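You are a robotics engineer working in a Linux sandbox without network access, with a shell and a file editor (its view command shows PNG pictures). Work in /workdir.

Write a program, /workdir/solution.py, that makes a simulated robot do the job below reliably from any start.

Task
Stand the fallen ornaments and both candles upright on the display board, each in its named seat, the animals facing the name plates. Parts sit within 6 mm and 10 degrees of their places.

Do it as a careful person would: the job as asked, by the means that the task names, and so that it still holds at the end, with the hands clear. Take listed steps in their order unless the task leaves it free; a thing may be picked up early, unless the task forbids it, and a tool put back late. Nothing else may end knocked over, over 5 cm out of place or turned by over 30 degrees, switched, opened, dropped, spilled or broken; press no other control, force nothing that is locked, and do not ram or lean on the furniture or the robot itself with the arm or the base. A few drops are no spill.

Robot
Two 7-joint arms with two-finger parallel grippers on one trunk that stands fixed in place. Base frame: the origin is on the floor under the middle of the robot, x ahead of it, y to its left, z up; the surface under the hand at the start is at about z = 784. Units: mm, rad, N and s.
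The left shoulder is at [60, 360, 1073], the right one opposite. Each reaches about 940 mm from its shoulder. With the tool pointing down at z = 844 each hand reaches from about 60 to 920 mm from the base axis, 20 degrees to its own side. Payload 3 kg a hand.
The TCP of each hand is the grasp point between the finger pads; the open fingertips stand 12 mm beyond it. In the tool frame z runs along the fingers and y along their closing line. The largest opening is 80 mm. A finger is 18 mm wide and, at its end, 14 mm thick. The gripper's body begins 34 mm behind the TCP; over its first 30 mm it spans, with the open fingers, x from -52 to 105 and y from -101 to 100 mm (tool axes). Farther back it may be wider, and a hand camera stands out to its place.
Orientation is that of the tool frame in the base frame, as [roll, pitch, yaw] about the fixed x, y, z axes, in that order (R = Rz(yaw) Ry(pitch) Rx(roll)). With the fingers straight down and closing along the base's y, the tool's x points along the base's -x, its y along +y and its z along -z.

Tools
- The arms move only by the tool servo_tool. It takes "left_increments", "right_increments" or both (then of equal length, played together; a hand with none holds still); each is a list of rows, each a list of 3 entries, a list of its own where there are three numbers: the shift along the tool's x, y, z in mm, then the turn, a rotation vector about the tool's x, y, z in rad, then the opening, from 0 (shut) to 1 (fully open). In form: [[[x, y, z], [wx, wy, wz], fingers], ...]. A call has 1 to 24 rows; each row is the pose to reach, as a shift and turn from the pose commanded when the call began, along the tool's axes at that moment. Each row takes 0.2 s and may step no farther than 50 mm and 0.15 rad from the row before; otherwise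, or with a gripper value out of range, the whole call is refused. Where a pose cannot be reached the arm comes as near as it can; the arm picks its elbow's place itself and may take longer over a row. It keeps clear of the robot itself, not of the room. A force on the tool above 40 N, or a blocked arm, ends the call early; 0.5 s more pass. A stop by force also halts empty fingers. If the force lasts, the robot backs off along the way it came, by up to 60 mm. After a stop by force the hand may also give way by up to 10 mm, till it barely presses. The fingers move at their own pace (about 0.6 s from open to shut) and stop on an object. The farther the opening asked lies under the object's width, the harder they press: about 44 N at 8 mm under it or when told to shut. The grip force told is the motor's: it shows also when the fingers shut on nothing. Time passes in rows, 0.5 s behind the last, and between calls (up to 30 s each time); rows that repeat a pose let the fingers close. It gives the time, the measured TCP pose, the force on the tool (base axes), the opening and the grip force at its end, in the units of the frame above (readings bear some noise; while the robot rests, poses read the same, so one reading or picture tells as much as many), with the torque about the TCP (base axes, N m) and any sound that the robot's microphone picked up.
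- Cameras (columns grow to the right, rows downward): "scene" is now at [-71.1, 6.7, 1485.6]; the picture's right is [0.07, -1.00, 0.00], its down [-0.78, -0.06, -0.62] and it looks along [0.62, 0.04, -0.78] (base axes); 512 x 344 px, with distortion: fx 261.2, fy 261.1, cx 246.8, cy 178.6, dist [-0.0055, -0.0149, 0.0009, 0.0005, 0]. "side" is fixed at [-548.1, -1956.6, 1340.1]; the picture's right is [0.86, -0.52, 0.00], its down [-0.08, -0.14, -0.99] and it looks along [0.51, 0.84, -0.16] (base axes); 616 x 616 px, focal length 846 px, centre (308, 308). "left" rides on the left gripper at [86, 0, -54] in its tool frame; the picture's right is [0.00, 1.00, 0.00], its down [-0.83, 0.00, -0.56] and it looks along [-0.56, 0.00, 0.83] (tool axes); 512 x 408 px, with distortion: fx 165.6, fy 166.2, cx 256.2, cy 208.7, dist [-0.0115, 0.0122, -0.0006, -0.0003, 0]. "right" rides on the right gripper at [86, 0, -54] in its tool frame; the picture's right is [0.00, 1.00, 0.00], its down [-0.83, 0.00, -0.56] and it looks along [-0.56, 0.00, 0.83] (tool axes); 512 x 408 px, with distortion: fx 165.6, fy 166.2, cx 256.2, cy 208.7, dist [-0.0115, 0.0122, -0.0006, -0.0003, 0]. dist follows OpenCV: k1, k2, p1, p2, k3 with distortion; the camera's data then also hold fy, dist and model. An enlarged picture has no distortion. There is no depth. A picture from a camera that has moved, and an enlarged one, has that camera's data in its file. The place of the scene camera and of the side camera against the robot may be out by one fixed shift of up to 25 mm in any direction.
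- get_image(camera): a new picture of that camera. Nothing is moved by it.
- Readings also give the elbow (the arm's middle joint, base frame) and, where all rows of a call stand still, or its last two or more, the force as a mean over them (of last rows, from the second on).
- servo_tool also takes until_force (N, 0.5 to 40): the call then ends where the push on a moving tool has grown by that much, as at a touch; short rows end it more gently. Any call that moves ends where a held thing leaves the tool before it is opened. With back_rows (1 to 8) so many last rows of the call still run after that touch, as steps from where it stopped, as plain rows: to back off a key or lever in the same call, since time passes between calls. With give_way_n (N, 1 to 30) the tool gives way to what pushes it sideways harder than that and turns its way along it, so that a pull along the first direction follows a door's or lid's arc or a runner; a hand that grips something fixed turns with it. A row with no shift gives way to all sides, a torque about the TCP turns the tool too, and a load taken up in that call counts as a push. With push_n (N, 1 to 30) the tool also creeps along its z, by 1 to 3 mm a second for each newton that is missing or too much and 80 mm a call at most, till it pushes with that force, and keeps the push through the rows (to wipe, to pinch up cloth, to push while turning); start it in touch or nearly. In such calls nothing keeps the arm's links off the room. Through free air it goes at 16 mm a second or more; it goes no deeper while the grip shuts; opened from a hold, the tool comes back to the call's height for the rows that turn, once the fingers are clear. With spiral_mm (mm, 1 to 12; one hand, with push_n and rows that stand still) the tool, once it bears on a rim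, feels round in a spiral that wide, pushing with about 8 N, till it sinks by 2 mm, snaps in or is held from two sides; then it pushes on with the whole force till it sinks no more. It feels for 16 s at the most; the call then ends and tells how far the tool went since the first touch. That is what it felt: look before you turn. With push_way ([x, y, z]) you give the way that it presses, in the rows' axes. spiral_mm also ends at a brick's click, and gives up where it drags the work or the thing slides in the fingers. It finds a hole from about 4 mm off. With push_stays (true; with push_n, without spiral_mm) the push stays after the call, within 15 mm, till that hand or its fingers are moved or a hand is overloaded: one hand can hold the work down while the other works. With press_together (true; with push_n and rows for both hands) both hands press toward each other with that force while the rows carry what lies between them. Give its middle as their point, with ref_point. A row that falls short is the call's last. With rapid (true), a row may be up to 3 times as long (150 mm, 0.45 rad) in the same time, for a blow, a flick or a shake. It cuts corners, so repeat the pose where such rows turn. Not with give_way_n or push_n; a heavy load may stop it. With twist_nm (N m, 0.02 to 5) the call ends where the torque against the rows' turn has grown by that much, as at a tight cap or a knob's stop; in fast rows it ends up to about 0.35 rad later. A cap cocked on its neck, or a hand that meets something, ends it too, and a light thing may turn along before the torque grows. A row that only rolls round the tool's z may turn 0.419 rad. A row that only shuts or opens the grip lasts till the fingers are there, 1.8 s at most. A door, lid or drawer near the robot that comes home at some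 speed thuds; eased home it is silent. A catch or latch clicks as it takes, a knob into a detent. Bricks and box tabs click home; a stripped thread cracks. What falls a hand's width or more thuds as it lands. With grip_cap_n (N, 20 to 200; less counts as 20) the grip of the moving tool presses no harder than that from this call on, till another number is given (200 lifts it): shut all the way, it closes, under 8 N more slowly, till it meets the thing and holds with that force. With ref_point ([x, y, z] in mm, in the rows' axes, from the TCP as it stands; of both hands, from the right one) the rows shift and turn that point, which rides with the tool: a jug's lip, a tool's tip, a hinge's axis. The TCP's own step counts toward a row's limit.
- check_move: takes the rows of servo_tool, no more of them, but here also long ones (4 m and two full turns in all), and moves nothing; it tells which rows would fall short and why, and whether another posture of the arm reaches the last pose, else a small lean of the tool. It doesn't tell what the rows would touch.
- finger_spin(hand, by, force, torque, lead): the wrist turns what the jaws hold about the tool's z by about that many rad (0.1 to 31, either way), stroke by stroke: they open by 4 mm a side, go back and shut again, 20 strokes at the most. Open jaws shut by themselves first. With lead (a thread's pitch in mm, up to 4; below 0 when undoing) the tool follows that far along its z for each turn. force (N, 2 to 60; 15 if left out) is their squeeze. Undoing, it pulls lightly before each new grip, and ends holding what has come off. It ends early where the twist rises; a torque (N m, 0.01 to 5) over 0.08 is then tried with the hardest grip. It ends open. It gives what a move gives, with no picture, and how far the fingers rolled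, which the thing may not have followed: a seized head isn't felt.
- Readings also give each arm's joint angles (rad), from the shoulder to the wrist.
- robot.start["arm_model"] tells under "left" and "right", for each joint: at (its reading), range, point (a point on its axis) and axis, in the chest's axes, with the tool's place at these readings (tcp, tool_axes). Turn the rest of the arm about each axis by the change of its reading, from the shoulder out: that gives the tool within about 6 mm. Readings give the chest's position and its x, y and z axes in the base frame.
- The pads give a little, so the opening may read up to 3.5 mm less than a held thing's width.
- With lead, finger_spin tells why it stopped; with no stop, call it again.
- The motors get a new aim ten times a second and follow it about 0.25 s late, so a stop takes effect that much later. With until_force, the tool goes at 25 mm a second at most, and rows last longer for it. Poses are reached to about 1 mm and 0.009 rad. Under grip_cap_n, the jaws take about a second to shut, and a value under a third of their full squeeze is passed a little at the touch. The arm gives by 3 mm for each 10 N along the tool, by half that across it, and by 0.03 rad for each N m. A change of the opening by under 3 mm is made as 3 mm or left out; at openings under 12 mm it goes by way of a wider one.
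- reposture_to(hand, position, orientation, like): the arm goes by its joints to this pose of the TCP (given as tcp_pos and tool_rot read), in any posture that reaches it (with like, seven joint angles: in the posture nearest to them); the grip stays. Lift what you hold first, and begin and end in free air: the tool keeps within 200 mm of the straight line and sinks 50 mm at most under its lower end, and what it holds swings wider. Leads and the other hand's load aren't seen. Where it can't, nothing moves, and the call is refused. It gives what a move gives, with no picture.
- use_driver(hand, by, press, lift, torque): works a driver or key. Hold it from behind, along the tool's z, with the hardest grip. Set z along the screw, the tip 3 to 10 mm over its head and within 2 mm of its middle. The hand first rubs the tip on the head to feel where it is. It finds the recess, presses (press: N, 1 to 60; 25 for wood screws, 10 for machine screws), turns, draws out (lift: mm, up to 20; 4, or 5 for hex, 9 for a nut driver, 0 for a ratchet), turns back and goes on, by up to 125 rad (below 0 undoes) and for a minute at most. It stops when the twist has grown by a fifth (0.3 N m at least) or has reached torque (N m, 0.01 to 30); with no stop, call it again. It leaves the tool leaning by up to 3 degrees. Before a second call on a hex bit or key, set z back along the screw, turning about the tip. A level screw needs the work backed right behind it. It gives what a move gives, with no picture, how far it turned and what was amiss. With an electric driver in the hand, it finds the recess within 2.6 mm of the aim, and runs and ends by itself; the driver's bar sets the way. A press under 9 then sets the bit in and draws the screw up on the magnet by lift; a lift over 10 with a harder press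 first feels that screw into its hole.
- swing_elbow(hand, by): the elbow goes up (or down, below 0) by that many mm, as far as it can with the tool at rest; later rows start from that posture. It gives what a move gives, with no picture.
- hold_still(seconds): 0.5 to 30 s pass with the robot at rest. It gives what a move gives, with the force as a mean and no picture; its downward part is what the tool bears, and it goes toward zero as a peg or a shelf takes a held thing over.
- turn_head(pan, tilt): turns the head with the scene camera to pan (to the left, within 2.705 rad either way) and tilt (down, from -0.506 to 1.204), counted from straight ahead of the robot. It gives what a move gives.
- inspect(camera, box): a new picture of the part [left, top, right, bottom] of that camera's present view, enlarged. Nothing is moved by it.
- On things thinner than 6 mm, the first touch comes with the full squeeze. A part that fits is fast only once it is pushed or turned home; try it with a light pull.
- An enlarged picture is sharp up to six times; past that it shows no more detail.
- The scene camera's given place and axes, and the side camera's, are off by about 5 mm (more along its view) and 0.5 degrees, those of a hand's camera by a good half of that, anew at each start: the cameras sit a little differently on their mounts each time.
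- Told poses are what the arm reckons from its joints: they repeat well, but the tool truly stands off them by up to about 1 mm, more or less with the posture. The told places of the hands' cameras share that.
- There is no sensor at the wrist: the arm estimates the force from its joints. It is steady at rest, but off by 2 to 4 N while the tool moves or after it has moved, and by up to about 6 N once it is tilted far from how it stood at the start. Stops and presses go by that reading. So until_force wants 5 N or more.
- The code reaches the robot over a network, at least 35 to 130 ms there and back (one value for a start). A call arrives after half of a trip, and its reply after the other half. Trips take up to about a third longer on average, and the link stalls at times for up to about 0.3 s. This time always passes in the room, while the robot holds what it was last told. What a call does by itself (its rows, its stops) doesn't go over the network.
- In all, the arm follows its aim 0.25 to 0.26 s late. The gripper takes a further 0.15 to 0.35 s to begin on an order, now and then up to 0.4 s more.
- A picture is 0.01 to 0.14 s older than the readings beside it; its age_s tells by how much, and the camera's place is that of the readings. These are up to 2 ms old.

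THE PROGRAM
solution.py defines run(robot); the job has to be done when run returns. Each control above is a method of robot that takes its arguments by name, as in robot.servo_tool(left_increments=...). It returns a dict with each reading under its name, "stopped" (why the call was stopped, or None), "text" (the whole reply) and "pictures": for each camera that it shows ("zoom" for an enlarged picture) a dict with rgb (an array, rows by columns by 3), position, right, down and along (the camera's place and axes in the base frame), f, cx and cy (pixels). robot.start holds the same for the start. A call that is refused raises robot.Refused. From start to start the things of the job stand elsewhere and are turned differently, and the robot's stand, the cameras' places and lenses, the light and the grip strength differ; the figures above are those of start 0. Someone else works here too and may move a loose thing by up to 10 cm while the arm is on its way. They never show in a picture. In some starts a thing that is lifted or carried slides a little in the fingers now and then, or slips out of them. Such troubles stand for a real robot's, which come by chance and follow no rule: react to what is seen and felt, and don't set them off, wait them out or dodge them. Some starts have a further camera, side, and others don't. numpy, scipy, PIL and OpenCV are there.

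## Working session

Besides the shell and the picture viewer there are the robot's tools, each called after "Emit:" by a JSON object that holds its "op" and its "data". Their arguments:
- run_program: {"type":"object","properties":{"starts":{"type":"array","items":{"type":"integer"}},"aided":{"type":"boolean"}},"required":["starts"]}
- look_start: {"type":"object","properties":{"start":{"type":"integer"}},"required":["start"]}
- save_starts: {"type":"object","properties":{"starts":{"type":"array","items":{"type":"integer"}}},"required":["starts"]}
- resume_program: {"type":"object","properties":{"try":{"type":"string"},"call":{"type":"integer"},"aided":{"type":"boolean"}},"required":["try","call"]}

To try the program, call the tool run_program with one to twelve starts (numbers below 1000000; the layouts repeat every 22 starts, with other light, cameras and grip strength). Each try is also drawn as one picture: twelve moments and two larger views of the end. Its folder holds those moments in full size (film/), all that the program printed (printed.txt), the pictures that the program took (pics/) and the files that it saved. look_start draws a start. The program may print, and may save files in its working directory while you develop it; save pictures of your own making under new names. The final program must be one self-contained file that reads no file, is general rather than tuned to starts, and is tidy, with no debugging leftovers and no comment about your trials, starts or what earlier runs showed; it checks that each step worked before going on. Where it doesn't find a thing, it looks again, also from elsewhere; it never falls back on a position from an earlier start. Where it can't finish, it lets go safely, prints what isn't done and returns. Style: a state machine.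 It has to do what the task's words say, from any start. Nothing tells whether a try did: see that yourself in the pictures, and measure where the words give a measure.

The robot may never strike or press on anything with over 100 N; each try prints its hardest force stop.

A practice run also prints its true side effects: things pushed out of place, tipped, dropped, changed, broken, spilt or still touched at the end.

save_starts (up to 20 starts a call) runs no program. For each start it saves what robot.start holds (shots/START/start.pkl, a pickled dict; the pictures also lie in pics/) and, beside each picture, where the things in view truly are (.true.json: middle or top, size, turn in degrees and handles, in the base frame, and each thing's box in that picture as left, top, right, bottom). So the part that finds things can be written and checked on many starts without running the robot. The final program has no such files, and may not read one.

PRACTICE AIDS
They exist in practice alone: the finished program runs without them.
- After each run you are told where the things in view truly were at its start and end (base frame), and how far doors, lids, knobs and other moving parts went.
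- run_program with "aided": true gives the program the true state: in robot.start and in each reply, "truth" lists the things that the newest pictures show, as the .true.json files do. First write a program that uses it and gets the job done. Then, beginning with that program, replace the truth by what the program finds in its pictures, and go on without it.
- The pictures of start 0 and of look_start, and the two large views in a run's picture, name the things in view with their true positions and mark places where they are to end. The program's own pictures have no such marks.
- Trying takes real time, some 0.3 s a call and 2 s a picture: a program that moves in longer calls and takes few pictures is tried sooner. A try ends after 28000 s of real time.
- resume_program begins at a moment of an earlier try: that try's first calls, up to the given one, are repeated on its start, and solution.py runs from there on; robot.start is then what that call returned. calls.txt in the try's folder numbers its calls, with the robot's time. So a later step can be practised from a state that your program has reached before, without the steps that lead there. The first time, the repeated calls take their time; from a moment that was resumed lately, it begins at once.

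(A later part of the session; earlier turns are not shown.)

```bash
cd /workdir && wc -l src/*.py && cat src/35_shapes.py
```

```text
   176 src/10_geometry.py
   164 src/30_arm.py
   288 src/35_shapes.py
    44 src/36_room.py
   257 src/40_hand.py
   152 src/50_camera.py
    94 src/52_board.py
   262 src/54_finder.py
    87 src/60_cell.py
    93 src/62_reach.py
   108 src/64_survey.py
   202 src/66_search.py
   280 src/70_plans.py
   163 src/80_skills.py
   181 src/90_job.py
  2551 total


# ------------------------------------------------------- the things of the job

ONE, PAIR, ROUND, SQUARE = range(4)
ALL_ROUND, HALF_ROUND = range(0, 360, 10), range(0, 181, 10)
SIDEWAYS = [side + lean for side in (0, 180) for lean in range(-50, 51, 10)]
DEPTHS = ((12.5, 0.0), (9.0, 1.5), (5.5, 6.0))      # how far the fingertips pass the grip's point, and the cost
SIDE_RESTS = ((0, 0), (88, 0), (-88, 0), (113, -4), (-113, -4), (180, -6), (0, 40))


class Grasp:
    """A tool pose in a thing's own frame, with the width that the fingers meet there and what using it costs.

    A rough one may turn the thing, and only does to get it out of a tight place.
    """

    def __init__(self, tool, width, cost=0.0, rough=False):
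        self.tool, self.width, self.cost, self.rough = tool, width, cost, rough
        self.opening = min(OPENING, 2 * math.ceil((width + 9) / 2))
        self.lean = math.acos(np.clip(-tool[2, 2], -1, 1)) / DEG

    def carried(self, shape):
        """The balls of a thing that is held like this, in the tool frame."""
        return move_balls(inverse(self.tool), shape.balls)

    def headroom(self):
        """How far the hand stays above the ground when the thing stands upright."""
        balls = move_balls(self.tool, np.vstack([Gripper.at(self.opening).points, WRIST_BALLS]))
        return (balls[:, 2] - balls[:, 3]).min()


class Shape:
    """A thing's form. Each part is the hull of some spheres (x, y, z, radius) and has one colour.

    The origin is the middle of the footprint, z is up and x is where an animal looks. Rests are the
    (roll, pitch) at which it can lie, leans those at which its foliage can prop it up. The sign is the
    colour that it is spotted by. A grip is a point, a closing line, the angles about that line to come
    from, and a cost. A disc (z, radius, up or down) is a pale round face. A crease is an edge that shows
    within the outline: its two ends, the faces that meet there and what kind of edge it is.
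    """

    def __init__(self, parts, sign, rests, grips, rough_grips=(), folds=1, foliage=(), leans=(), discs=(), creases=()):
        self.sign, self.folds, self.leafy = sign, folds, bool(foliage)
        self.grips = [(*grip, False) for grip in grips] + [(*grip, True) for grip in rough_grips]
        self.rests, self.leans = ([turn(Y, pitch) @ turn(X, roll) for roll, pitch in angles] for angles in (rests, leans))
        self.discs, self.creases = discs, creases
        self.foliage = np.array(foliage, float).reshape(-1, 4)
        self.parts, balls = [], [self.foliage]
        for colour, kind, spheres in parts:
            spheres = np.array(spheres, float)
            if kind in (ONE, PAIR):
                for side in (1, -1)[:1 + kind]:
                    self.parts.append((colour, spheres * (1, side, 1, 1)))
                    balls += [self.strung(a, b) for a, b in itertools.combinations_with_replacement(self.parts[-1][1], 2)]
            else:
                self.parts.append((colour, np.vstack([self.ring(sphere, kind, 32 if kind == ROUND else 4) for sphere in spheres])))
                balls.append(self.packed(spheres[0], spheres[-1], kind))
        self.spheres = np.vstack([spheres for _, spheres in self.parts])
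        self.balls = np.unique(np.vstack(balls).round(2), axis=0)
        low, high = (self.spheres[:, :3] - self.spheres[:, 3:]).min(0), (self.spheres[:, :3] + self.spheres[:, 3:]).max(0)
        self.centre, self.radius, self.height = (low + high) / 2, np.linalg.norm(high - low) / 2, high[2]
        self.least_width = (high - low).min()
        marked = np.vstack([self.foliage] + [spheres for colour, spheres in self.parts if colour == sign])
        self.sign_centre = np.average(marked[:, :3], 0, marked[:, 3] ** 2)

    @staticmethod
    def strung(a, b):
        return np.linspace(a, b, 1 + math.ceil(np.linalg.norm((a - b)[:3]) / max(5, 0.8 * min(a[3], b[3]))))

    @staticmethod
    def ring(sphere, kind, count):
        angles = (np.arange(count) / count + 1 / 8) * 2 * math.pi
        around = np.column_stack([np.cos(angles), np.sin(angles)])
        if kind == SQUARE:
            around /= np.abs(around).max(1, keepdims=True)
        return np.hstack([around * sphere[0], np.tile(sphere[2:], (count, 1))])

    def packed(self, bottom, top, kind, radius=7.0):
        """Balls that line the walls of a round or square part."""
        bottom, top = [np.array([x + r - radius, 0, z + end * (r - radius), radius])
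                       for (x, _, z, r), end in ((bottom, -1), (top, 1))]
        if top[2] < bottom[2]:
            return np.zeros((0, 4))
        layers = np.linspace(bottom, top, 2 + int((top[2] - bottom[2]) / 12))
        return np.vstack([self.ring(layer, kind, 8 if top[0] < 13 else 16) for layer in layers])

    def silhouettes(self, local, count):
        """Each part's silhouette for an eye that sees the thing at this pose: corners and supporting lines."""
        angles = np.arange(count) * 2 * math.pi / count
        ways = np.column_stack([np.cos(angles), np.sin(angles)])
        centres, radii = apply(local, self.spheres[:, :3]), self.spheres[:, 3:]
        along, depth = centres[:, :2] @ ways.T, np.maximum(centres[:, 2:], radii + 1)
        reach = (along * depth + radii * np.sqrt(along ** 2 + depth ** 2 - radii ** 2)) / (depth ** 2 - radii ** 2)
        ends = np.cumsum([0] + [len(spheres) for _, spheres in self.parts])
        outermost = np.array([first + reach[first:end].argmax(0) for first, end in zip(ends, ends[1:])])
        lines = reach[outermost, np.arange(count)]
        normals = unit(np.dstack([np.broadcast_to(ways, lines.shape + (2,)), -lines]))
        return centres[outermost] + normals * radii[outermost], lines, ways

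    def outline(self, frame, eye, spacing=1.5):
        """Points on the outline as seen from the eye, their outward normals and what each belongs to."""
        sight = looking(eye, apply(frame, self.centre))
        corners, lines, ways = self.silhouettes(inverse(sight) @ frame, 48)
        sides = (np.roll(corners, -1, 1) - corners).reshape(-1, 3)
        normals = np.cross(sides, unit(corners.reshape(-1, 3)))
        lengths = np.linalg.norm(normals, axis=1)
        ends = np.cumsum(lengths)
        stations = np.arange(spacing / 2, ends[-1], spacing)
        side = np.searchsorted(ends, stations)
        points = corners.reshape(-1, 3)[side] + sides[side] * (1 - (ends[side] - stations) / lengths[side])[:, None]
        part = side // len(ways)
        outside = (((points[:, :2] / points[:, 2:]) @ ways.T)[:, None] - lines).max(2) * points[:, 2:]
        outside[np.arange(len(points)), part] = 1
        free = outside.min(1) > 0.05
        colours = np.array([colour for colour, _ in self.parts])
        pieces = [(apply(sight, points[free]), unit(normals[side[free]]) @ sight[:3, :3].T, colours[part[free]])]
        for rim in self.disc_rims(frame, eye):
            across = unit(np.cross(np.roll(rim, -1, 0) - np.roll(rim, 1, 0), rim - eye))
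            near = (rim - rim.mean(0)) @ unit(eye - rim.mean(0)) > -2
            pieces.append((rim[near], across[near], np.full(near.sum(), "pale")))
        for ends, faces, kind in self.creases:
            (first, last), faces = apply(frame, ends), faces @ frame[:3, :3].T
            if (faces @ unit(eye - (first + last) / 2)).min() > 0.15:
                line = np.linspace(first, last, int(np.linalg.norm(last - first) / spacing))
                pieces.append((line, unit(np.cross(last - first, line - eye)), np.full(len(line), kind)))
        return [np.concatenate(column) for column in zip(*pieces)]

    def disc_rims(self, frame, eye):
        """The rims of the discs that face the eye."""
        own = apply(inverse(frame), eye)
        return [apply(frame, self.ring((radius, 0, z, 0), ROUND, 48)[:, :3])
                for z, radius, facing in self.discs if unit(own - Z * z)[2] * facing > 0.2]

    def landmarks(self, frame):
        """A few points spread over the thing."""
        return apply(frame, self.spheres[::1 + len(self.spheres) // 16, :3])

    def lowest(self, frame):
        """Height of the lowest point, foliage aside."""
        return float((apply(frame, self.spheres[:, :3])[:, 2] - self.spheres[:, 3]).min())

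    def resting(self, rotation, place):
        """The pose with this rotation that has its centre over a place on the ground."""
        frame = pose(rotation, np.asarray(place, float) - rotation @ self.centre)
        return shifted(frame, Z * (place[2] - self.lowest(frame)))

    def variants(self, frame):
        """All poses that cannot be told from this one."""
        count = 1 if self.leafy else self.folds
        if self.discs and abs(frame[2, 2]) < 0.7:
            frame = tool_pose(frame[:3, 3], frame[:3, 2], Z)
        return np.array([frame @ pose(turn(Z, 360 * k / count)) for k in range(count)])

    def grasps(self):
        """All ways to grip along the grips that keep the hand clear of the thing."""
        found = []
        for point, closing, angles, cost, rough in self.grips:
            across = unit(np.cross(closing, np.cross(-Z if abs(closing[2]) < 0.7 else Y, closing)))
            for angle, flip, (depth, toll) in itertools.product(angles, (1, -1), DEPTHS):
                tool = backed(tool_pose(point, turn(closing, angle) @ across, closing * flip), FINGERTIP - depth)
                balls = move_balls(inverse(tool), self.balls)
                outside = np.maximum(np.abs(balls[:, [0, 2]] - (0, PAD_MIDDLE)) - 9, 0)
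                bulge = balls[:, 3] ** 2 - (outside ** 2).sum(1)
                sides, bulge = balls[bulge > 0, 1], np.sqrt(bulge[bulge > 0])
                if not len(sides):
                    continue
                low, high = (sides - bulge).min(), (sides + bulge).max()
                grasp = Grasp(tool @ pose(None, Y * (low + high) / 2), high - low, cost + toll, rough)
                balls[:, 1] -= (low + high) / 2
                swept = np.vstack([balls + (0, 0, back, 0) for back in (0, 8, 16, 28)])
                slack = (Gripper.at(grasp.opening).boxes.distance(swept[:, :3]) - swept[:, 3]).min()
                pinched = (Gripper.at(grasp.width + 1).boxes.distance(balls[:, :3]) - balls[:, 3]).min()
                if slack > 1.5 and pinched > -0.5 and abs(low + high) < 10:
                    grasp.cost += max(0, 4 - slack) / 3
                    found.append(grasp)
        return found


def animal_grips(waist, height, hip, shoulder, feet):
    """Across the flanks, from back to belly between the legs, or from back to feet. Places are along the body."""
    grips = [((waist, 0, height), Y, ALL_ROUND, 0)]
    grips += [((x, 0, height - 2), Y, range(-40, 41, 10), abs(x - waist) / 40)
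              for x in (hip, (hip + waist) / 2, (waist + shoulder) / 2, shoulder)]
    for roll in range(-30, 31, 10):
        closing = turn(X, roll) @ Z
        grips += [((waist - back, 0, height), closing, SIDEWAYS, abs(roll) / 100 + back / 20) for back in (0, 3)]
        grips += [((x, 0, height) - 9 * closing, closing, SIDEWAYS, 0.5 + abs(roll) / 50) for x in feet if abs(roll) < 30]
    return grips + [((waist, 0, height), turn(X, roll) @ Z, ALL_ROUND[::2], 2) for roll in (-75, -60, -45, 45, 60, 75)]


def limb_grips(head, *legs):
    """By the head, by a leg or across two legs. The head is at (x, z); a leg is at (x, y), and has its twin at -y."""
    closings = [turn(Y, pitch) @ Z for pitch in (-40, -20, 0, 20, 40)] + [turn(X, roll) @ Z for roll in (-60, -30, 30, 60, 90)]
    grips = [((head[0], 0, head[1]), closing, abs(closing[1])) for closing in closings]
    grips += [((x, 0, 9), Y, 2) for x, _ in legs] + [((x, side * y, 10), X, 3) for x, y in legs for side in (1, -1)]
    return [(point, closing, ALL_ROUND[::2], cost) for point, closing, cost in grips]


def pot_grips():
    """From each of the four sides, under the leaves; the higher, the nearer to the centre of weight."""
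    return [(turn(Z, yaw) @ (-19.5, 0, z), turn(Z, yaw) @ Y, range(-60, -121, -10), (64 - z) / 8)
            for yaw in range(0, 360, 90) for z in (34, 44, 54, 64)]


def pot_creases():
    """The corners of the walls, and both borders of the light band round the top."""
    side = [([(26.4, 26.4, 8), (33.9, 33.9, 72)], [X, Y], "corner"),
            ([(35.5, -31, 81), (35.5, 31, 81)], [X, Z], "band"), ([(33.8, 30, 82.4), (33.8, -30, 82.4)], [Z], "band")]
    return [(ends @ turn(Z, yaw), faces @ turn(Z, yaw), kind) for yaw in range(0, 360, 90) for ends, faces, kind in side]


SHAPES = {
    "lion": Shape([
        ("ochre", ONE, [(-19.2, 0, 36.7, 11.4), (19.1, 0, 36.8, 13.4)]),
        ("brown", ONE, [(31.3, 0, 44.8, 16.1)]),
        ("ochre", ONE, [(43.2, 0, 45.8, 9.6), (53.3, 0, 41.9, 5.1)]),
        ("ochre", PAIR, [(-21.1, 8.5, 29.6, 6.1), (-21.2, 8.6, 4.2, 4.2)]),
        ("ochre", PAIR, [(21.2, 8.6, 29.4, 6.0), (21.2, 8.6, 4.2, 4.2)]),
        ("ochre", ONE, [(-30.6, 0, 41.5, 1.6), (-41.6, 0, 20.9, 2.4)])],
        "ochre", SIDE_RESTS, animal_grips(0, 37, -18, 23, (-19,)), limb_grips((31, 45), (21, 8.6), (-21, 8.6))),
    "panda": Shape([
        ("white", ONE, [(-15.0, 0, 33.5, 16.6), (6.9, 0, 34.6, 17.1)]),
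        ("black", ONE, [(17.7, 0, 35.0, 16.9)]),
        ("white", ONE, [(38.9, 0, 40.0, 13.6), (50.7, 0, 36.4, 6.7)]),
        ("black", PAIR, [(36.0, 10.7, 52.0, 3.9)]),
        ("black", PAIR, [(-19.0, 10.2, 24.1, 7.5), (-19.2, 10.1, 5.3, 5.3)]),
        ("black", PAIR, [(19.0, 10.0, 25.8, 7.6), (19.1, 10.1, 5.4, 5.4)]),
        ("black", ONE, [(-11.6, 0, 26.7, 9.8), (12.4, 0, 27.2, 9.7)])],
        "black", SIDE_RESTS, animal_grips(0, 34, -17, 19, (-17, 17)), limb_grips((39, 40), (19, 10), (-19, 10))),
    "rhino": Shape([
        ("slate", ONE, [(-18.0, 0, 36.1, 16.4), (18.9, 0, 36.6, 17.8)]),
        ("slate", ONE, [(31.2, 0, 36.1, 13.1), (55.2, 0, 27.4, 7.3)]),
        ("slate", ONE, [(57.5, 0, 33.6, 3.4), (63.2, 0, 48.0, 0.8)]),
        ("slate", PAIR, [(36.3, 6.8, 49.6, 1.8)]),
        ("slate", PAIR, [(-19.8, 10.8, 27.5, 8.6), (-20.0, 11.2, 6.0, 6.0)]),
        ("slate", PAIR, [(20.3, 10.7, 28.9, 8.6), (20.1, 11.2, 6.0, 6.0)]),
        ("slate", ONE, [(-33.3, 0, 41.2, 2.3), (-38.0, 0, 26.4, 1.5)])],
        "slate", SIDE_RESTS, animal_grips(0, 36, -18, 20, (-18, 18)), limb_grips((44, 32), (20, 11), (-20, 11))),
    "tiger": Shape([
        ("orange", ONE, [(-22.3, 0, 40.3, 12.9), (21.1, 0, 35.5, 13.4)]),
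        ("orange", PAIR, [(27.4, 4.1, 49.6, 8.2), (31.2, 8.3, 39.9, 8.6)]),
        ("orange", ONE, [(31.4, 0, 35.1, 13.2), (50.7, 0, 42.9, 9.2)]),
        ("orange", ONE, [(59.5, 0, 41.7, 13.5), (69.2, 0, 38.1, 9.7), (59.4, 7.5, 35.3, 6.8), (59.4, -7.5, 35.3, 6.8)]),
        ("orange", PAIR, [(55.3, 12.5, 55.9, 3.0), (57.0, 7.7, 50.1, 4.4)]),
        ("orange", ONE, [(28.5, 9.4, 32.1, 6.8), (33.4, 10.1, 5.2, 3.3)]),
        ("orange", ONE, [(34.1, 10.1, 3.8, 3.8), (38.5, 10.1, 2.9, 3.0)]),
        ("orange", ONE, [(28.8, -9.8, 31.4, 6.8), (25.8, -10.3, 7.1, 3.5)]),
        ("orange", ONE, [(27.2, -10.3, 3.9, 3.7), (31.5, -10.2, 3.1, 3.0)]),
        ("orange", ONE, [(-21.5, 7.2, 39.2, 8.4), (-13.6, 9.4, 22.1, 5.6)]),
        ("orange", ONE, [(-17.9, 9.7, 18.2, 3.5), (-15.4, 9.7, 6.0, 3.1)]),
        ("orange", ONE, [(-14.3, 9.8, 3.4, 3.3), (-9.5, 9.9, 2.9, 2.9)]),
        ("orange", ONE, [(-21.3, -7.1, 38.4, 9.5), (-22.2, -10.7, 24.6, 5.9)]),
        ("orange", ONE, [(-25.1, -10.5, 23.1, 5.5), (-39.4, -10.7, 15.2, 3.3)]),
        ("orange", ONE, [(-40.5, -10.8, 14.5, 3.3), (-37.5, -10.7, 3.3, 3.1)]),
        ("orange", ONE, [(-37.0, -10.6, 3.3, 3.3), (-32.6, -10.6, 3.0, 2.9)]),
        ("orange", ONE, [(-32.0, 0, 45.3, 3.5), (-41.8, 0.3, 38.6, 2.3)]),
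        ("orange", ONE, [(-41.9, 0.5, 36.0, 2.3), (-48.3, 2.3, 17.3, 2.0)]),
        ("orange", ONE, [(-49.8, 2.3, 15.7, 2.1), (-59.8, 2.5, 13.6, 1.9)])],
        "orange", SIDE_RESTS, animal_grips(7, 38, -20, 30, (31,)), limb_grips((62, 41), (30, 10))),
    "candle": Shape(
        [("gold", ROUND, [(19.65, 0, 4.6, 4.6), (24.8, 0, 62.0, 0.5)])],
        "gold", ((0, 0), (-88, 0), (180, 0)),
        [((0, 0, z), X, HALF_ROUND, abs(z - 33) / 40) for z in (31, 40, 47)] + [((0, 0, 31), Z, (0,), 1.0)],
        [((0, 0, 31), turn(Y, skew) @ X, range(50, 131, 20), abs(skew) / 15) for skew in (-30, -15, 15, 30)]
        + [((0, 0, 31), turn(axis, skew) @ Z, (0,), abs(skew) / 15) for axis in (X, Y) for skew in (-10, 10)],
        folds=12, discs=((0, 15.0, -1), (62.5, 22.4, 1))),
    "spray": Shape([
        ("green", SQUARE, [(13.7, 0, 3.6, 3.6), (13.9, 0, 27.5, 3.7)]),
        ("white", SQUARE, [(13.5, 0, 29.5, 4.1), (13.65, 0, 78.1, 4.4)]),
        ("grey", ROUND, [(11.2, 0, 82.0, 1.2), (10.35, 0, 106.05, 1.75)])],
        "green", ((0, 0), (90, 0)),
        [((0, 0, z), X, HALF_ROUND, abs(z - 46) / 60) for z in (46, 60, 73)],
        [((0, 0, z), turn(Z, skew) @ X, range(70, 111, 10), abs(skew) / 15) for z in (46, 60) for skew in (-25, 25, 45)]
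        + [((0, 9, z), X, range(70, 111, 10), 2) for z in (34, 46, 60)], folds=4),
    "pot": Shape(
        [("white", SQUARE, [(24.3, 0, 2.5, 2.5), (33.1, 0, 78.6, 3.0)])],
        "leaf", ((0, 0), (0, 84)), pot_grips(), folds=4, creases=pot_creases(),
        leans=((-65, 0), (-60, -31), (0, -48), (33, -40), (55, 0), (63, 27)),
        foliage=[(-49, -10, 95, 14), (-2, -36, 98, 18), (10, 0, 114, 33), (-86, -4, 131, 36), (-41, 16, 135, 51),
                 (-34, 64, 138, 29), (-86, -56, 142, 24), (-142, -36, 150, 20), (-34, -88, 154, 27), (-30, -4, 162, 63),
                 (-96, 12, 168, 48), (-2, -36, 182, 50), (-90, -72, 194, 36), (-106, -136, 198, 27), (-58, -100, 210, 42),
                 (-58, 48, 210, 40), (-16, -114, 222, 42), (-22, 0, 226, 74), (-86, -160, 234, 23), (-134, -144, 240, 36),
                 (-46, -12, 238, 58), (18, -60, 242, 39), (18, 84, 262, 23), (-76, -128, 270, 30), (2, -44, 270, 56),
                 (10, -120, 274, 21), (-18, -32, 282, 49), (26, -76, 298, 40), (34, 62, 302, 32), (18, 0, 294, 44)]),
}
```

```bash
cd /workdir && cat src/70_plans.py src/80_skills.py
```

```text
# ------------------------------------------------------------------ planning

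APPROACH, HOVER = 70.0, 45.0
SEAT_LEAN, POT_SEAT_LEAN = 41, 86
STANDING_HEADROOM, LONGEST_DROP = 6.0, 10.0
PURPOSES = {"seat": 0.0, "stand": 3.0, "pass": 3.5, "lay": 14.0, "clear": 0.0, "shift": 0.0}
FINGER_ROOM, POT_ROOM, AMPLE_POT_ROOM = 25.0, 40.0, 130.0
MEETING_PLACES = ((405, 0, 885), (385, 0, 915), (385, 0, 965), (385, 0, 1005))


def approaches(tools):
    return np.stack([backed(tools, distance) for distance in (APPROACH, 40, 15, 0)], 1)


def descents(tools):
    return np.stack([shifted(tools, Z * height) for height in (HOVER, 20, 0)], 1)


def clearance(obstacles, tools, opening):
    """The least clearance of the hand over each row of tool poses (n, k, 4, 4)."""
    flat = tools.reshape(-1, 4, 4)
    gaps = [obstacles.hand_gap(flat[first:first + 200], opening) for first in range(0, len(flat), 200)]
    return np.concatenate(gaps).reshape(tools.shape[:2]).min(1)


def seats_directly(shape, grasp):
    return grasp.lean <= (POT_SEAT_LEAN if shape.leafy else SEAT_LEAN) and not grasp.rough


def plan_lowering(hand, thing, grasp, places, costs, room):
    """A reach that sets the held thing down at one of the places, with this much room round it."""
    cell, tools = hand.cell, places @ grasp.tool
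    obstacles, ways = cell.obstacles(hand, thing, parked=True), descents(tools)
    others = np.vstack([NOTHING, *cell.screens(thing)])
    costs = costs + crowding(clearance(obstacles, np.concatenate([ways, approaches(tools)], 1), grasp.opening), 2, 10)
    costs += crowding(obstacles.hand_gap(ways[:, 0], grasp.opening), 5, 25) / 2
    for number in np.flatnonzero(np.isfinite(costs)):
        balls = move_balls(places[number], thing.shape.balls)
        costs[number] += crowding(ball_gaps(balls[None], others)[0], room, 2 * room + 10)
        costs[number] += crowding(obstacles.ball_gap(balls[None] + (0, 0, HOVER, 0))[0], 3, 10)
    reach = next(reaches(hand, ways, costs, obstacles, 48, grasp.carried(thing.shape)), None)
    if reach:
        reach.place = places[reach.number]
    return reach


def plan_seating(hand, thing, grasp):
    """A reach that sets the held thing into a free seat of its name; the reach's seat says which."""
    cell = hand.cell
    seats, places = zip(*[(seat, place) for seat in cell.free_seats(thing) for place in seat.poses(cell.board)])
    costs = np.array([grasp.lean / 30 + 0.002 * seat.centre[1] * -np.sign(hand.arm.shoulder[1]) for seat in seats])
    reach = plan_lowering(hand, thing, grasp, np.array(places), costs, 2)
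    if reach:
        reach.seat = seats[reach.number]
    return reach


def edge_costs(cell, shape, places):
    """What it costs to lay a thing down so near to the board or to the table's edge."""
    from_edge = apply(inverse(cell.room) @ places, shape.spheres[:, :3])[..., :2] - FURNITURE[0][0][:2]
    from_board = np.abs(apply(inverse(cell.board) @ places, shape.spheres[:, :3])[..., :2]) - BOARD_HALF
    overhang = np.maximum(0, FURNITURE[0][0][0] - apply(inverse(cell.room) @ places, shape.sign_centre)[:, 0] + 40)
    return crowding(from_edge.min((1, 2)), 25, 50) + crowding(from_board.max(2).min(1), 6, 12) + overhang / 40


def plan_putting(hand, thing, grasp, rotation):
    """A reach that puts the held thing on the free table before the board, tilted as by the rotation.

    Where the fingers reach a little lower than the thing, it is let go from their height.
    """
    cell, shape = hand.cell, thing.shape
    tool = shape.resting(rotation, (0, 0, 0)) @ grasp.tool
    drop = np.clip(3 - apply(tool, Gripper.at(grasp.opening).points[:, :3])[:, 2].min(), 0, LONGEST_DROP)
    wanted = 0.28 * hand.arm.shoulder[1] - cell.room[1, 3] if shape.leafy else np.clip(cell.free_seats(thing)[0].centre[1], -120, 120)
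    sites = list(itertools.product((-150, -200), range(-240, 241, 80), range(0, 360, 30)))
    places = np.array([cell.room @ shape.resting(turn(Z, yaw) @ rotation, (x, y, drop - BOARD_THICKNESS)) for x, y, yaw in sites])
    costs = np.array([abs(y - wanted) / 300 + (-150 - x) / 150 for x, y, _ in sites]) + edge_costs(cell, shape, places)
    if shape.leafy:
        wanted_room = cell.room_wanted([other for other in cell.placed(thing) if not other.seat])
        costs += np.maximum(0, AMPLE_POT_ROOM + 20 - ball_gaps(move_balls(places, shape.balls), wanted_room)) / 30
    return plan_lowering(hand, thing, grasp, places, costs + drop / 3, 35)


def plan_laying(hand, thing, grasp, frame):
    """A reach that lays the thing on the free table as it lay at this pose; once it is held, in the best way that there is.

    One that lay on its back is tipped, so that it rolls onto its side.
    """
    shape, rotations = thing.shape, [frame[:3, :3]]
    if hand.load:
        rests = [rest @ spin[:3, :3] for rest in shape.rests if rest[2, 2] > -0.9 for spin in shape.variants(np.eye(4))]
        tipped = [frame[:3, :3] @ turn(X, roll) for roll in (22, -22) if frame[2, 2] < -0.9]
        rotations = sorted(rests, key=lambda rest: rest[2] @ grasp.tool[:3, 2])[:3] + tipped + rotations + [hand.load_pose[:3, :3]]
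    return next(filter(None, (plan_putting(hand, thing, grasp, rotation) for rotation in rotations)), None)


def plan_shifting(hand, thing, grasp, frame):
    """A reach that lays the thing down as it lay at this pose, but a little farther from the others."""
    def room(places):
        return ball_gaps(move_balls(np.array(places), shape.balls), others)

    cell, shape = hand.cell, thing.shape
    others, obstacles = np.vstack([NOTHING, *cell.screens(thing)]), cell.obstacles(hand, thing, parked=True)
    shifts = np.array([(x, side * y, 0) for x in (-5, -15, -30) for y in range(30, 81, 10) for side in (1, -1)], float)
    costs = np.linalg.norm(shifts, axis=1) / 150 + crowding(-shifts[:, 0], 0, 15) / 2
    places, halfway = (np.array([shifted(frame, cell.board[:3, :3] @ shift * part) for shift in shifts]) for part in (1, 0.5))
    ways = approaches(places @ grasp.tool)
    costs += edge_costs(cell, shape, places) + crowding(room(places), 5, 100) + np.where(room(halfway) < room([frame]), np.inf, 0)
    costs += crowding(clearance(obstacles, np.concatenate([ways, shifted(halfway @ grasp.tool, Z * 12)[:, None]], 1), grasp.opening), 1, 10)
    reach = next(reaches(hand, ways, costs, obstacles), None)
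    if reach:
        reach.place = places[reach.number]
    return reach


def mutual_gaps(one, other, relative, fine=False):
    """Gaps between two grippers, for poses (n, 4, 4) of the other in the frame of the one."""
    def gaps(gripper, frames, of):
        return gripper.boxes.distance(apply(frames, (of.fine_points if fine else of.points)[:, :3])).min(1)

    return np.minimum(gaps(one, relative, other), gaps(other, inverse(relative), one))


def passing_gap(given, taken, relative):
    """The least gap between the grippers while the taker comes in and the giver draws back."""
    coming = np.array([backed(relative, distance) for distance in (0, 12, 30, 60)])
    going = np.array([shifted(relative, Z * distance) for distance in (0, 12, 30, 60)])
    return min(mutual_gaps(Gripper.at(given.width), Gripper.at(taken.opening), coming, True).min(),
               mutual_gaps(Gripper.at(given.opening), Gripper.at(taken.width), going, True).min())


@functools.cache
def takings(shape):
    """The grasps by which a second hand may take a thing over, as tool poses in its frame."""
    options = [(grasp, variant @ grasp.tool) for grasp in shape.grasps if seats_directly(shape, grasp)
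               for variant in shape.variants(np.eye(4))]
    return [grasp for grasp, _ in options], np.array([tool for _, tool in options])


@functools.cache
def partners(shape, grasp):
    """The best grasps for taking the thing from a hand that holds it like this, with what they cost."""
    grasps, tools = takings(shape)
    relative, own = inverse(grasp.tool) @ tools, np.array([other.cost + other.lean / 30 for other in grasps])
    narrowest = Gripper.at(min(other.opening for other in grasps))
    least, found = own + crowding(mutual_gaps(Gripper.at(grasp.width), narrowest, relative), 2.5, 10), []
    for number in np.argsort(least)[:min(60, np.isfinite(least).sum())]:
        if len(found) > 3 and least[number] > found[3][0]:
            break
        other = grasps[number]
        cost = own[number] + crowding(passing_gap(grasp, other, relative[number]), 2.5, 10)
        if np.isfinite(cost):
            found = sorted(found + [(float(cost), Grasp(tools[number], other.width, other.cost))], key=lambda one: one[0])
    return found


def meeting_poses(giver, grasp, other, upright):
    """Poses of a thing between the hands, such that each hand comes from its own side and from above."""
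    ahead, side = grasp.tool[:3, 2], np.sign(giver.arm.shoulder[1])
    across = unit(other.tool[:3, 2] - ahead)
    down = -Z if upright else ahead + other.tool[:3, 2]
    own = tool_pose((grasp.tool[:3, 3] + other.tool[:3, 3]) / 2, down - across * (down @ across), across)
    attitudes = list(itertools.product((0, 30, -30, 60, -60), (0, 30, 60), (0, 25, -25)))
    frames = [pose(turn(Z, yaw) @ turn(Y, -pitch) @ turn(X, roll)) @ tool_pose((0, 0, 0), -Z, Y * side) @ inverse(own)
              for yaw, pitch, roll in attitudes]
    tolls = (0.004, 0.04, 0.02) if upright else (0.004, 0.002, 0.004)
    costs = [np.abs(attitude) @ tolls + place[2] / 100 for place in MEETING_PLACES for attitude in attitudes]
    return np.array([shifted(frame, place) for place in MEETING_PLACES for frame in frames]), np.array(costs) - min(costs)


def plan_pass(giver, thing, grasp):
    """The giver's reach to a meeting of the hands; with it comes the taker's reach."""
    cell, taker, obstacles = giver.cell, giver.other, giver.cell.obstacles(without=thing)
    seatings = [(cost, plan_seating(taker, thing, other), other) for cost, other in partners(thing.shape, grasp)[:4]]
    for seating, other in sorted([(cost + reach.cost, other) for cost, reach, other in seatings if reach], key=lambda one: one[0]):
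        frames, costs = meeting_poses(giver, grasp, other, thing.shape.leafy)
        costs += crowding(obstacles.ball_gap(move_balls(frames, thing.shape.balls)), 15, 35)
        giving, taking = approaches(frames @ grasp.tool), approaches(frames @ other.tool)
        costs += crowding(np.minimum(clearance(obstacles, giving, grasp.opening), clearance(obstacles, taking, other.opening)), 15, 35)
        clear = np.flatnonzero(np.isfinite(costs))
        for hand, ways in ((giver, giving), (taker, taking)) if len(clear) else ():
            costs[clear] += 0.7 * hand.arm.postures(ways[clear, -1])[1].min(1)
        for gives in itertools.islice(reaches(giver, giving, costs, obstacles, 24, grasp.carried(thing.shape)), 6):
            arm = giver.solid(gives.joints[-1], gripper=False)[1]
            way, arms = taking[[gives.number]], Obstacles(obstacles.boxes.boxes, [obstacles.balls, *arm])
            held = Obstacles(arms.boxes.boxes, [arms.balls, move_balls(frames[gives.number], thing.shape.foliage)])
            takes = next(reaches(taker, way, crowding(clearance(arms, way, other.opening), 8, 20), held), None)
            if takes and Obstacles([(np.eye(4), *ROBOT_STAND)], taker.solid(takes.joints[-1], gripper=False)[1]).hand_gap(
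                    giving[gives.number], grasp.opening).min() > 8:
                gives.takes, takes.grasp = takes, other
                gives.cost = (gives.cost + takes.cost) / 2 + seating - seatings[0][0]
                return gives
    return None


def plan_onward(hand, thing, grasp, purpose, picked_at):
    if purpose == "seat":
        return plan_seating(hand, thing, grasp)
    if purpose == "pass":
        return plan_pass(hand, thing, grasp)
    if purpose == "shift":
        return plan_shifting(hand, thing, grasp, picked_at)
    if purpose in ("lay", "clear"):
        return plan_laying(hand, thing, grasp, picked_at)
    return plan_putting(hand, thing, grasp, np.eye(3))


def purpose_cost(shape, grasp, purpose):
    """How ill a grasp suits a purpose: to seat the thing, stand it up, pass it on, or just to move it."""
    if purpose == "seat":
        return grasp.lean / 30 if seats_directly(shape, grasp) else np.inf
    if purpose == "stand":
        return float(crowding(grasp.headroom, STANDING_HEADROOM, 16))
    if purpose == "pass":
        return partners(shape, grasp)[0][0] if partners(shape, grasp) else np.inf
    return 4.0 * (purpose == "clear" and grasp.rough)


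def pick_obstacles(cell, thing):
    """What a hand must keep clear of to grip the thing, the ground that it lies on included."""
    ground = pose(None, (*thing.centre[:2], min(thing.shape.lowest(thing.pose) + 1.5, cell.ground(thing.centre) + 3)))
    return cell.obstacles(without=thing, more=[(ground, (-70, -70, -9), (70, 70, 0))])


def pick_options(cell, thing, rough):
    """The grasps that there is room for: each with the thing's pose that it belongs to, its way in and its cost."""
    shape, obstacles, options = thing.shape, pick_obstacles(cell, thing), []
    frames, floor = shape.variants(thing.pose), thing.shape.lowest(thing.pose)
    for grasp in [grasp for grasp in shape.grasps if rough or not grasp.rough]:
        tools = frames @ grasp.tool
        lowest = apply(tools, Gripper.at(grasp.opening).points[:, :3])[..., 2].min(1)
        options += [(grasp, frames[k], tools[k]) for k in np.flatnonzero((lowest > floor + 1) & (tools[:, 2, 2] < 0.15))]
    if not options:
        return [], [], None, np.zeros(0)
    grasps, frames, tools = zip(*options)
    ways, openings = approaches(np.array(tools)), np.array([grasp.opening for grasp in grasps])
    costs, everything = np.array([grasp.cost for grasp in grasps]), cell.obstacles()
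    for failed in thing.failed_grips:
        relative = inverse(failed) @ ways[:, -1]
        costs += 3 * ((np.abs(np.einsum("nii->ni", relative)).min(1) > 0.93) & (np.linalg.norm(relative[:, :3, 3], axis=1) < 8))
    for opening in set(openings):
        same = openings == opening
        passed = np.concatenate([ways[same], shifted(ways[same, -1:], Z * 30)], 1)
        costs[same] += crowding(clearance(obstacles, passed, opening), 1, 9)
        costs[same] += crowding(clearance(everything, ways[same, :1], opening), 4, 25) / 2
    return grasps, frames, ways, costs


def purpose_costs(shape, grasps, costs, purpose, bound):
    """The costs of the grasps with those of a purpose added. Passes are slow to judge, so only the likely ones are."""
    costs, totals = costs + PURPOSES[purpose], np.full(len(costs), np.inf)
    for number in np.argsort(costs)[:(costs < bound).sum()]:
        if purpose == "pass" and np.isfinite(totals).sum() > 24 and costs[number] > totals.min():
            break
        totals[number] = costs[number] + purpose_cost(shape, grasps[number], purpose)
    return totals


def plan_pick(cell, thing, purposes):
    """The best reach to grip the thing for one of the purposes; with it come its grasp and purpose."""
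    grasps, frames, ways, costs = pick_options(cell, thing, "shift" in purposes or "clear" in purposes)
    best = None
    for purpose in purposes if np.isfinite(costs).any() else ():
        totals = purpose_costs(thing.shape, grasps, costs, purpose, best.cost if best else np.inf)
        for hand in cell.hands.values():
            tried = set()
            for reach in reaches(hand, ways, totals, cell.obstacles(hand, parked=True)):
                grasp = grasps[reach.number]
                if len(tried) > 8 or (best and reach.cost > best.cost):
                    break
                onward = None if grasp in tried else plan_onward(hand, thing, grasp, purpose, frames[reach.number])
                tried.add(grasp)
                if onward:
                    reach.cost += onward.cost / 2
                    reach.grasp, reach.place, reach.purpose = grasp, frames[reach.number], purpose
                    best = reach if best is None or reach.cost < best.cost else best
                    break
    return best


# ------------------------------------------------------------------ handling

RIM_HEIGHT = 4.7
RIM_SEARCH = ((0, 0), (0, 0), (2.5, 0), (-2.5, 0), (0, 2), (0, -2), (0, 0))


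def grip(hand, thing, grasp, frame):
    """Shuts the fingers on the thing at this pose, and checks by their opening that they hold it as meant."""
    width = hand.shut()
    least = 0.55 * min(thing.shape.least_width, grasp.width) if grasp.rough else grasp.width - 9
    if not least < width < min(grasp.width + 6, grasp.opening - 3):
        raise Trouble(f"the {hand.name} hand met {width:.0f} mm in place of the {thing.name}'s {grasp.width:.0f} mm")
    off = apply(inverse(frame @ grasp.tool), hand.tool[:3, 3]) * (1, 0, 1)
    hand.load, hand.grasp = thing, Grasp(grasp.tool @ pose(None, off), grasp.width)


def close_in(hand, thing, goal):
    if hand.line(backed(goal, 45), 10, PULL_N) or hand.feel(goal) > 4:
        raise Trouble(f"the {hand.name} hand met something on its way to the {thing.name}")


def pick_up(thing, reach, views):
    """Grips the thing. Returns False, without touching it, if a last look calls for another plan."""
    hand, grasp, shape = reach.hand, reach.grasp, thing.shape
    cell = hand.cell
    hand.other.park()
    hand.open(grasp.opening)
    reach.enter()
    views.insert(0, zoom_on(cell.cameras[hand.name], shape, thing.pose))
    locate(cell, thing, views)
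    place = nearest(shape.variants(thing.pose), reach.place)
    goal = place @ grasp.tool
    if departs(goal, reach.goal, 8, 8) or clearance(pick_obstacles(cell, thing), approaches(goal[None]), grasp.opening)[0] < 0:
        return False
    thing.failed_grips.append(goal)
    close_in(hand, thing, goal)
    grip(hand, thing, grasp, place)
    thing.failed_grips.pop()
    thing.made_way = thing.seat is not None
    thing.pose, thing.seat, thing.picked_at = None, None, place
    thing.picks[reach.purpose] += 1
    return True


def measure_load(hand, helper):
    """Sees how the held thing sits in the fingers, with the hand's own camera and one that looks from the side."""
    shape = hand.load.shape
    views = [zoom_on(camera, shape, hand.load_pose) for camera in (helper, hand.cell.cameras[hand.name])]
    squared = shape.folds > 1 and not shape.leafy and hand.width < hand.grasp.width + 1.5
    frame = fit_held(shape, hand.load_pose, backed(hand.tool, -PAD_MIDDLE), views, hand.cell.screens(), squared)
    hand.grasp = Grasp(inverse(frame) @ hand.tool, hand.grasp.width)
    return views


def hand_over(gives):
    """Passes the held thing to the other hand. Returns False if it has moved in the fingers too far for this plan."""
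    giver, taker, grasp = gives.hand, gives.takes.hand, gives.takes.grasp
    thing, planned = giver.load, giver.grasp
    giver.travel(gives.joints[-1], gives.goal)
    taker.open(grasp.opening)
    gives.takes.enter()
    measure_load(giver, giver.cell.cameras[taker.name])
    goal = giver.load_pose @ grasp.tool
    if departs(giver.grasp.tool, planned.tool, 12, 15) or passing_gap(giver.grasp, grasp, inverse(giver.tool) @ goal) < 1:
        return False
    close_in(taker, thing, goal)
    grip(taker, thing, grasp, giver.load_pose)
    let_go(giver)
    taker.check({"stopped": None})
    return True


def let_go(hand):
    """Opens the fingers and draws the hand back along them."""
    opening = hand.grasp.opening
    hand.load = hand.grasp = None
    hand.open(opening)
    hand.line(backed(hand.tool, APPROACH), 6, PULL_N)


def post_watch(holder, goal):
    """Brings the other hand's camera to watch a setting down; if there is no room, the head's has to do."""
    reach = plan_watch(holder, goal)
    if reach:
        reach.hand.open(OPENING)
        reach.enter()
    return holder.cell.cameras[reach.hand.name if reach else "scene"]


def lower(hand, goal):
    """Feels down to the goal and a little beyond. Returns how far above it the held thing came to bear."""
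    hand.settle(shifted(goal, Z * (POCKET_DEPTH + 4)))
    hand.feel(shifted(goal, -Z * 7), 2)
    return hand.tool[2, 3] - goal[2, 3]


def set_down(reach):
    """Sets the held thing on the reach's place and returns the views of it there.

    Returns None, still holding it, if it or the board has moved too far for this plan.
    """
    hand, thing, place, seat = reach.hand, reach.hand.load, reach.place, reach.seat
    cell = hand.cell
    hand.other.park()
    reach.enter()
    watcher = post_watch(hand, reach.goal)
    if not board_stays(cell, overview(cell)):
        return None
    for attempt, aside in enumerate(RIM_SEARCH):
        for height in (HOVER, 16, 13)[bool(attempt):]:
            if hand.line(shifted(place @ hand.grasp.tool, Z * height), 6, PULL_N):
                raise Trouble(f"the {thing.name} met something on its way down")
            believed = hand.load_pose
            measure_load(hand, watcher)
            goal = place @ hand.grasp.tool
            if departs(goal, reach.goal, 15, 15) or clearance(cell.obstacles(hand), descents(goal[None]), hand.grasp.opening)[0] < 0:
                return None
            if height < HOVER and not departs(believed, hand.load_pose, 1.2, 2):
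                break
        height = lower(hand, shifted(goal, (*aside, 0)))
        measure_load(hand, watcher)
        if not seat or (height < RIM_HEIGHT and (sits_in(cell, seat, hand.load_pose) or attempt == len(RIM_SEARCH) - 1)):
            thing.pose = hand.load_pose
            let_go(hand)
            return [zoom_on(camera, thing.shape, thing.pose) for camera in (watcher, cell.cameras[hand.name])]
        hand.line(shifted(hand.tool, Z * 8), 4, PULL_N)
    raise Trouble(f"the {thing.name} does not go into its seat")


def shift_aside(hand):
    """Lifts the gripped thing a little and lays it down farther from the others."""
    thing, start = hand.load, hand.tool
    reach = plan_shifting(hand, thing, hand.grasp, thing.picked_at)
    if reach:
        shift = (reach.place - thing.picked_at)[:3, 3]
        hand.line(shifted(start, Z * 12 + shift * (0.5, 0, 0)), 4, PULL_N)
        hand.line(shifted(start, Z * 12 + shift), 5, PULL_N)
        hand.feel(shifted(hand.tool, Z * (start[2, 3] - hand.tool[2, 3])), 2)
    thing.pose = shifted(thing.picked_at, (hand.tool - start)[:3, 3] * (1, 1, 0))
    let_go(hand)


def sits_in(cell, seat, frame):
    """Whether a thing at this pose stands in the seat: in place, facing the right way, with no foot on the rim."""
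    off = inverse(nearest(seat.poses(cell.board), frame)) @ frame
    feet = apply(off, border(np.zeros(3), seat.half - 4, seat.round)[0])
    return not departs(off, np.eye(4), 5, 180 if seat.round else 8) and is_upright(off) and feet[:, 2].max() < RIM_HEIGHT


def check_seat(cell, thing, views):
    """Measures whether the thing stands in a free seat of its name, and notes that seat."""
    shape, screens, thing.seat = thing.shape, cell.screens(thing), None
    for seat in cell.free_seats(thing) if is_upright(thing.pose) else ():
        off = (seat.poses(cell.board)[0] - thing.pose)[:3, 3]
        if np.linalg.norm(off) < 12:
            free = fit(shape, thing.pose, views, SEATED_PLAY, screens)
            flush = fit(shape, shifted(levelled(thing.pose), Z * off[2]), views, FLUSH_PLAY, screens)
            on_rim = mean_agreement(shape, free, views, screens) > mean_agreement(shape, flush, views, screens) + 0.05
            thing.pose = free if on_rim else flush
            thing.seat = seat if sits_in(cell, seat, thing.pose) else None
    return thing.seat is not None
```

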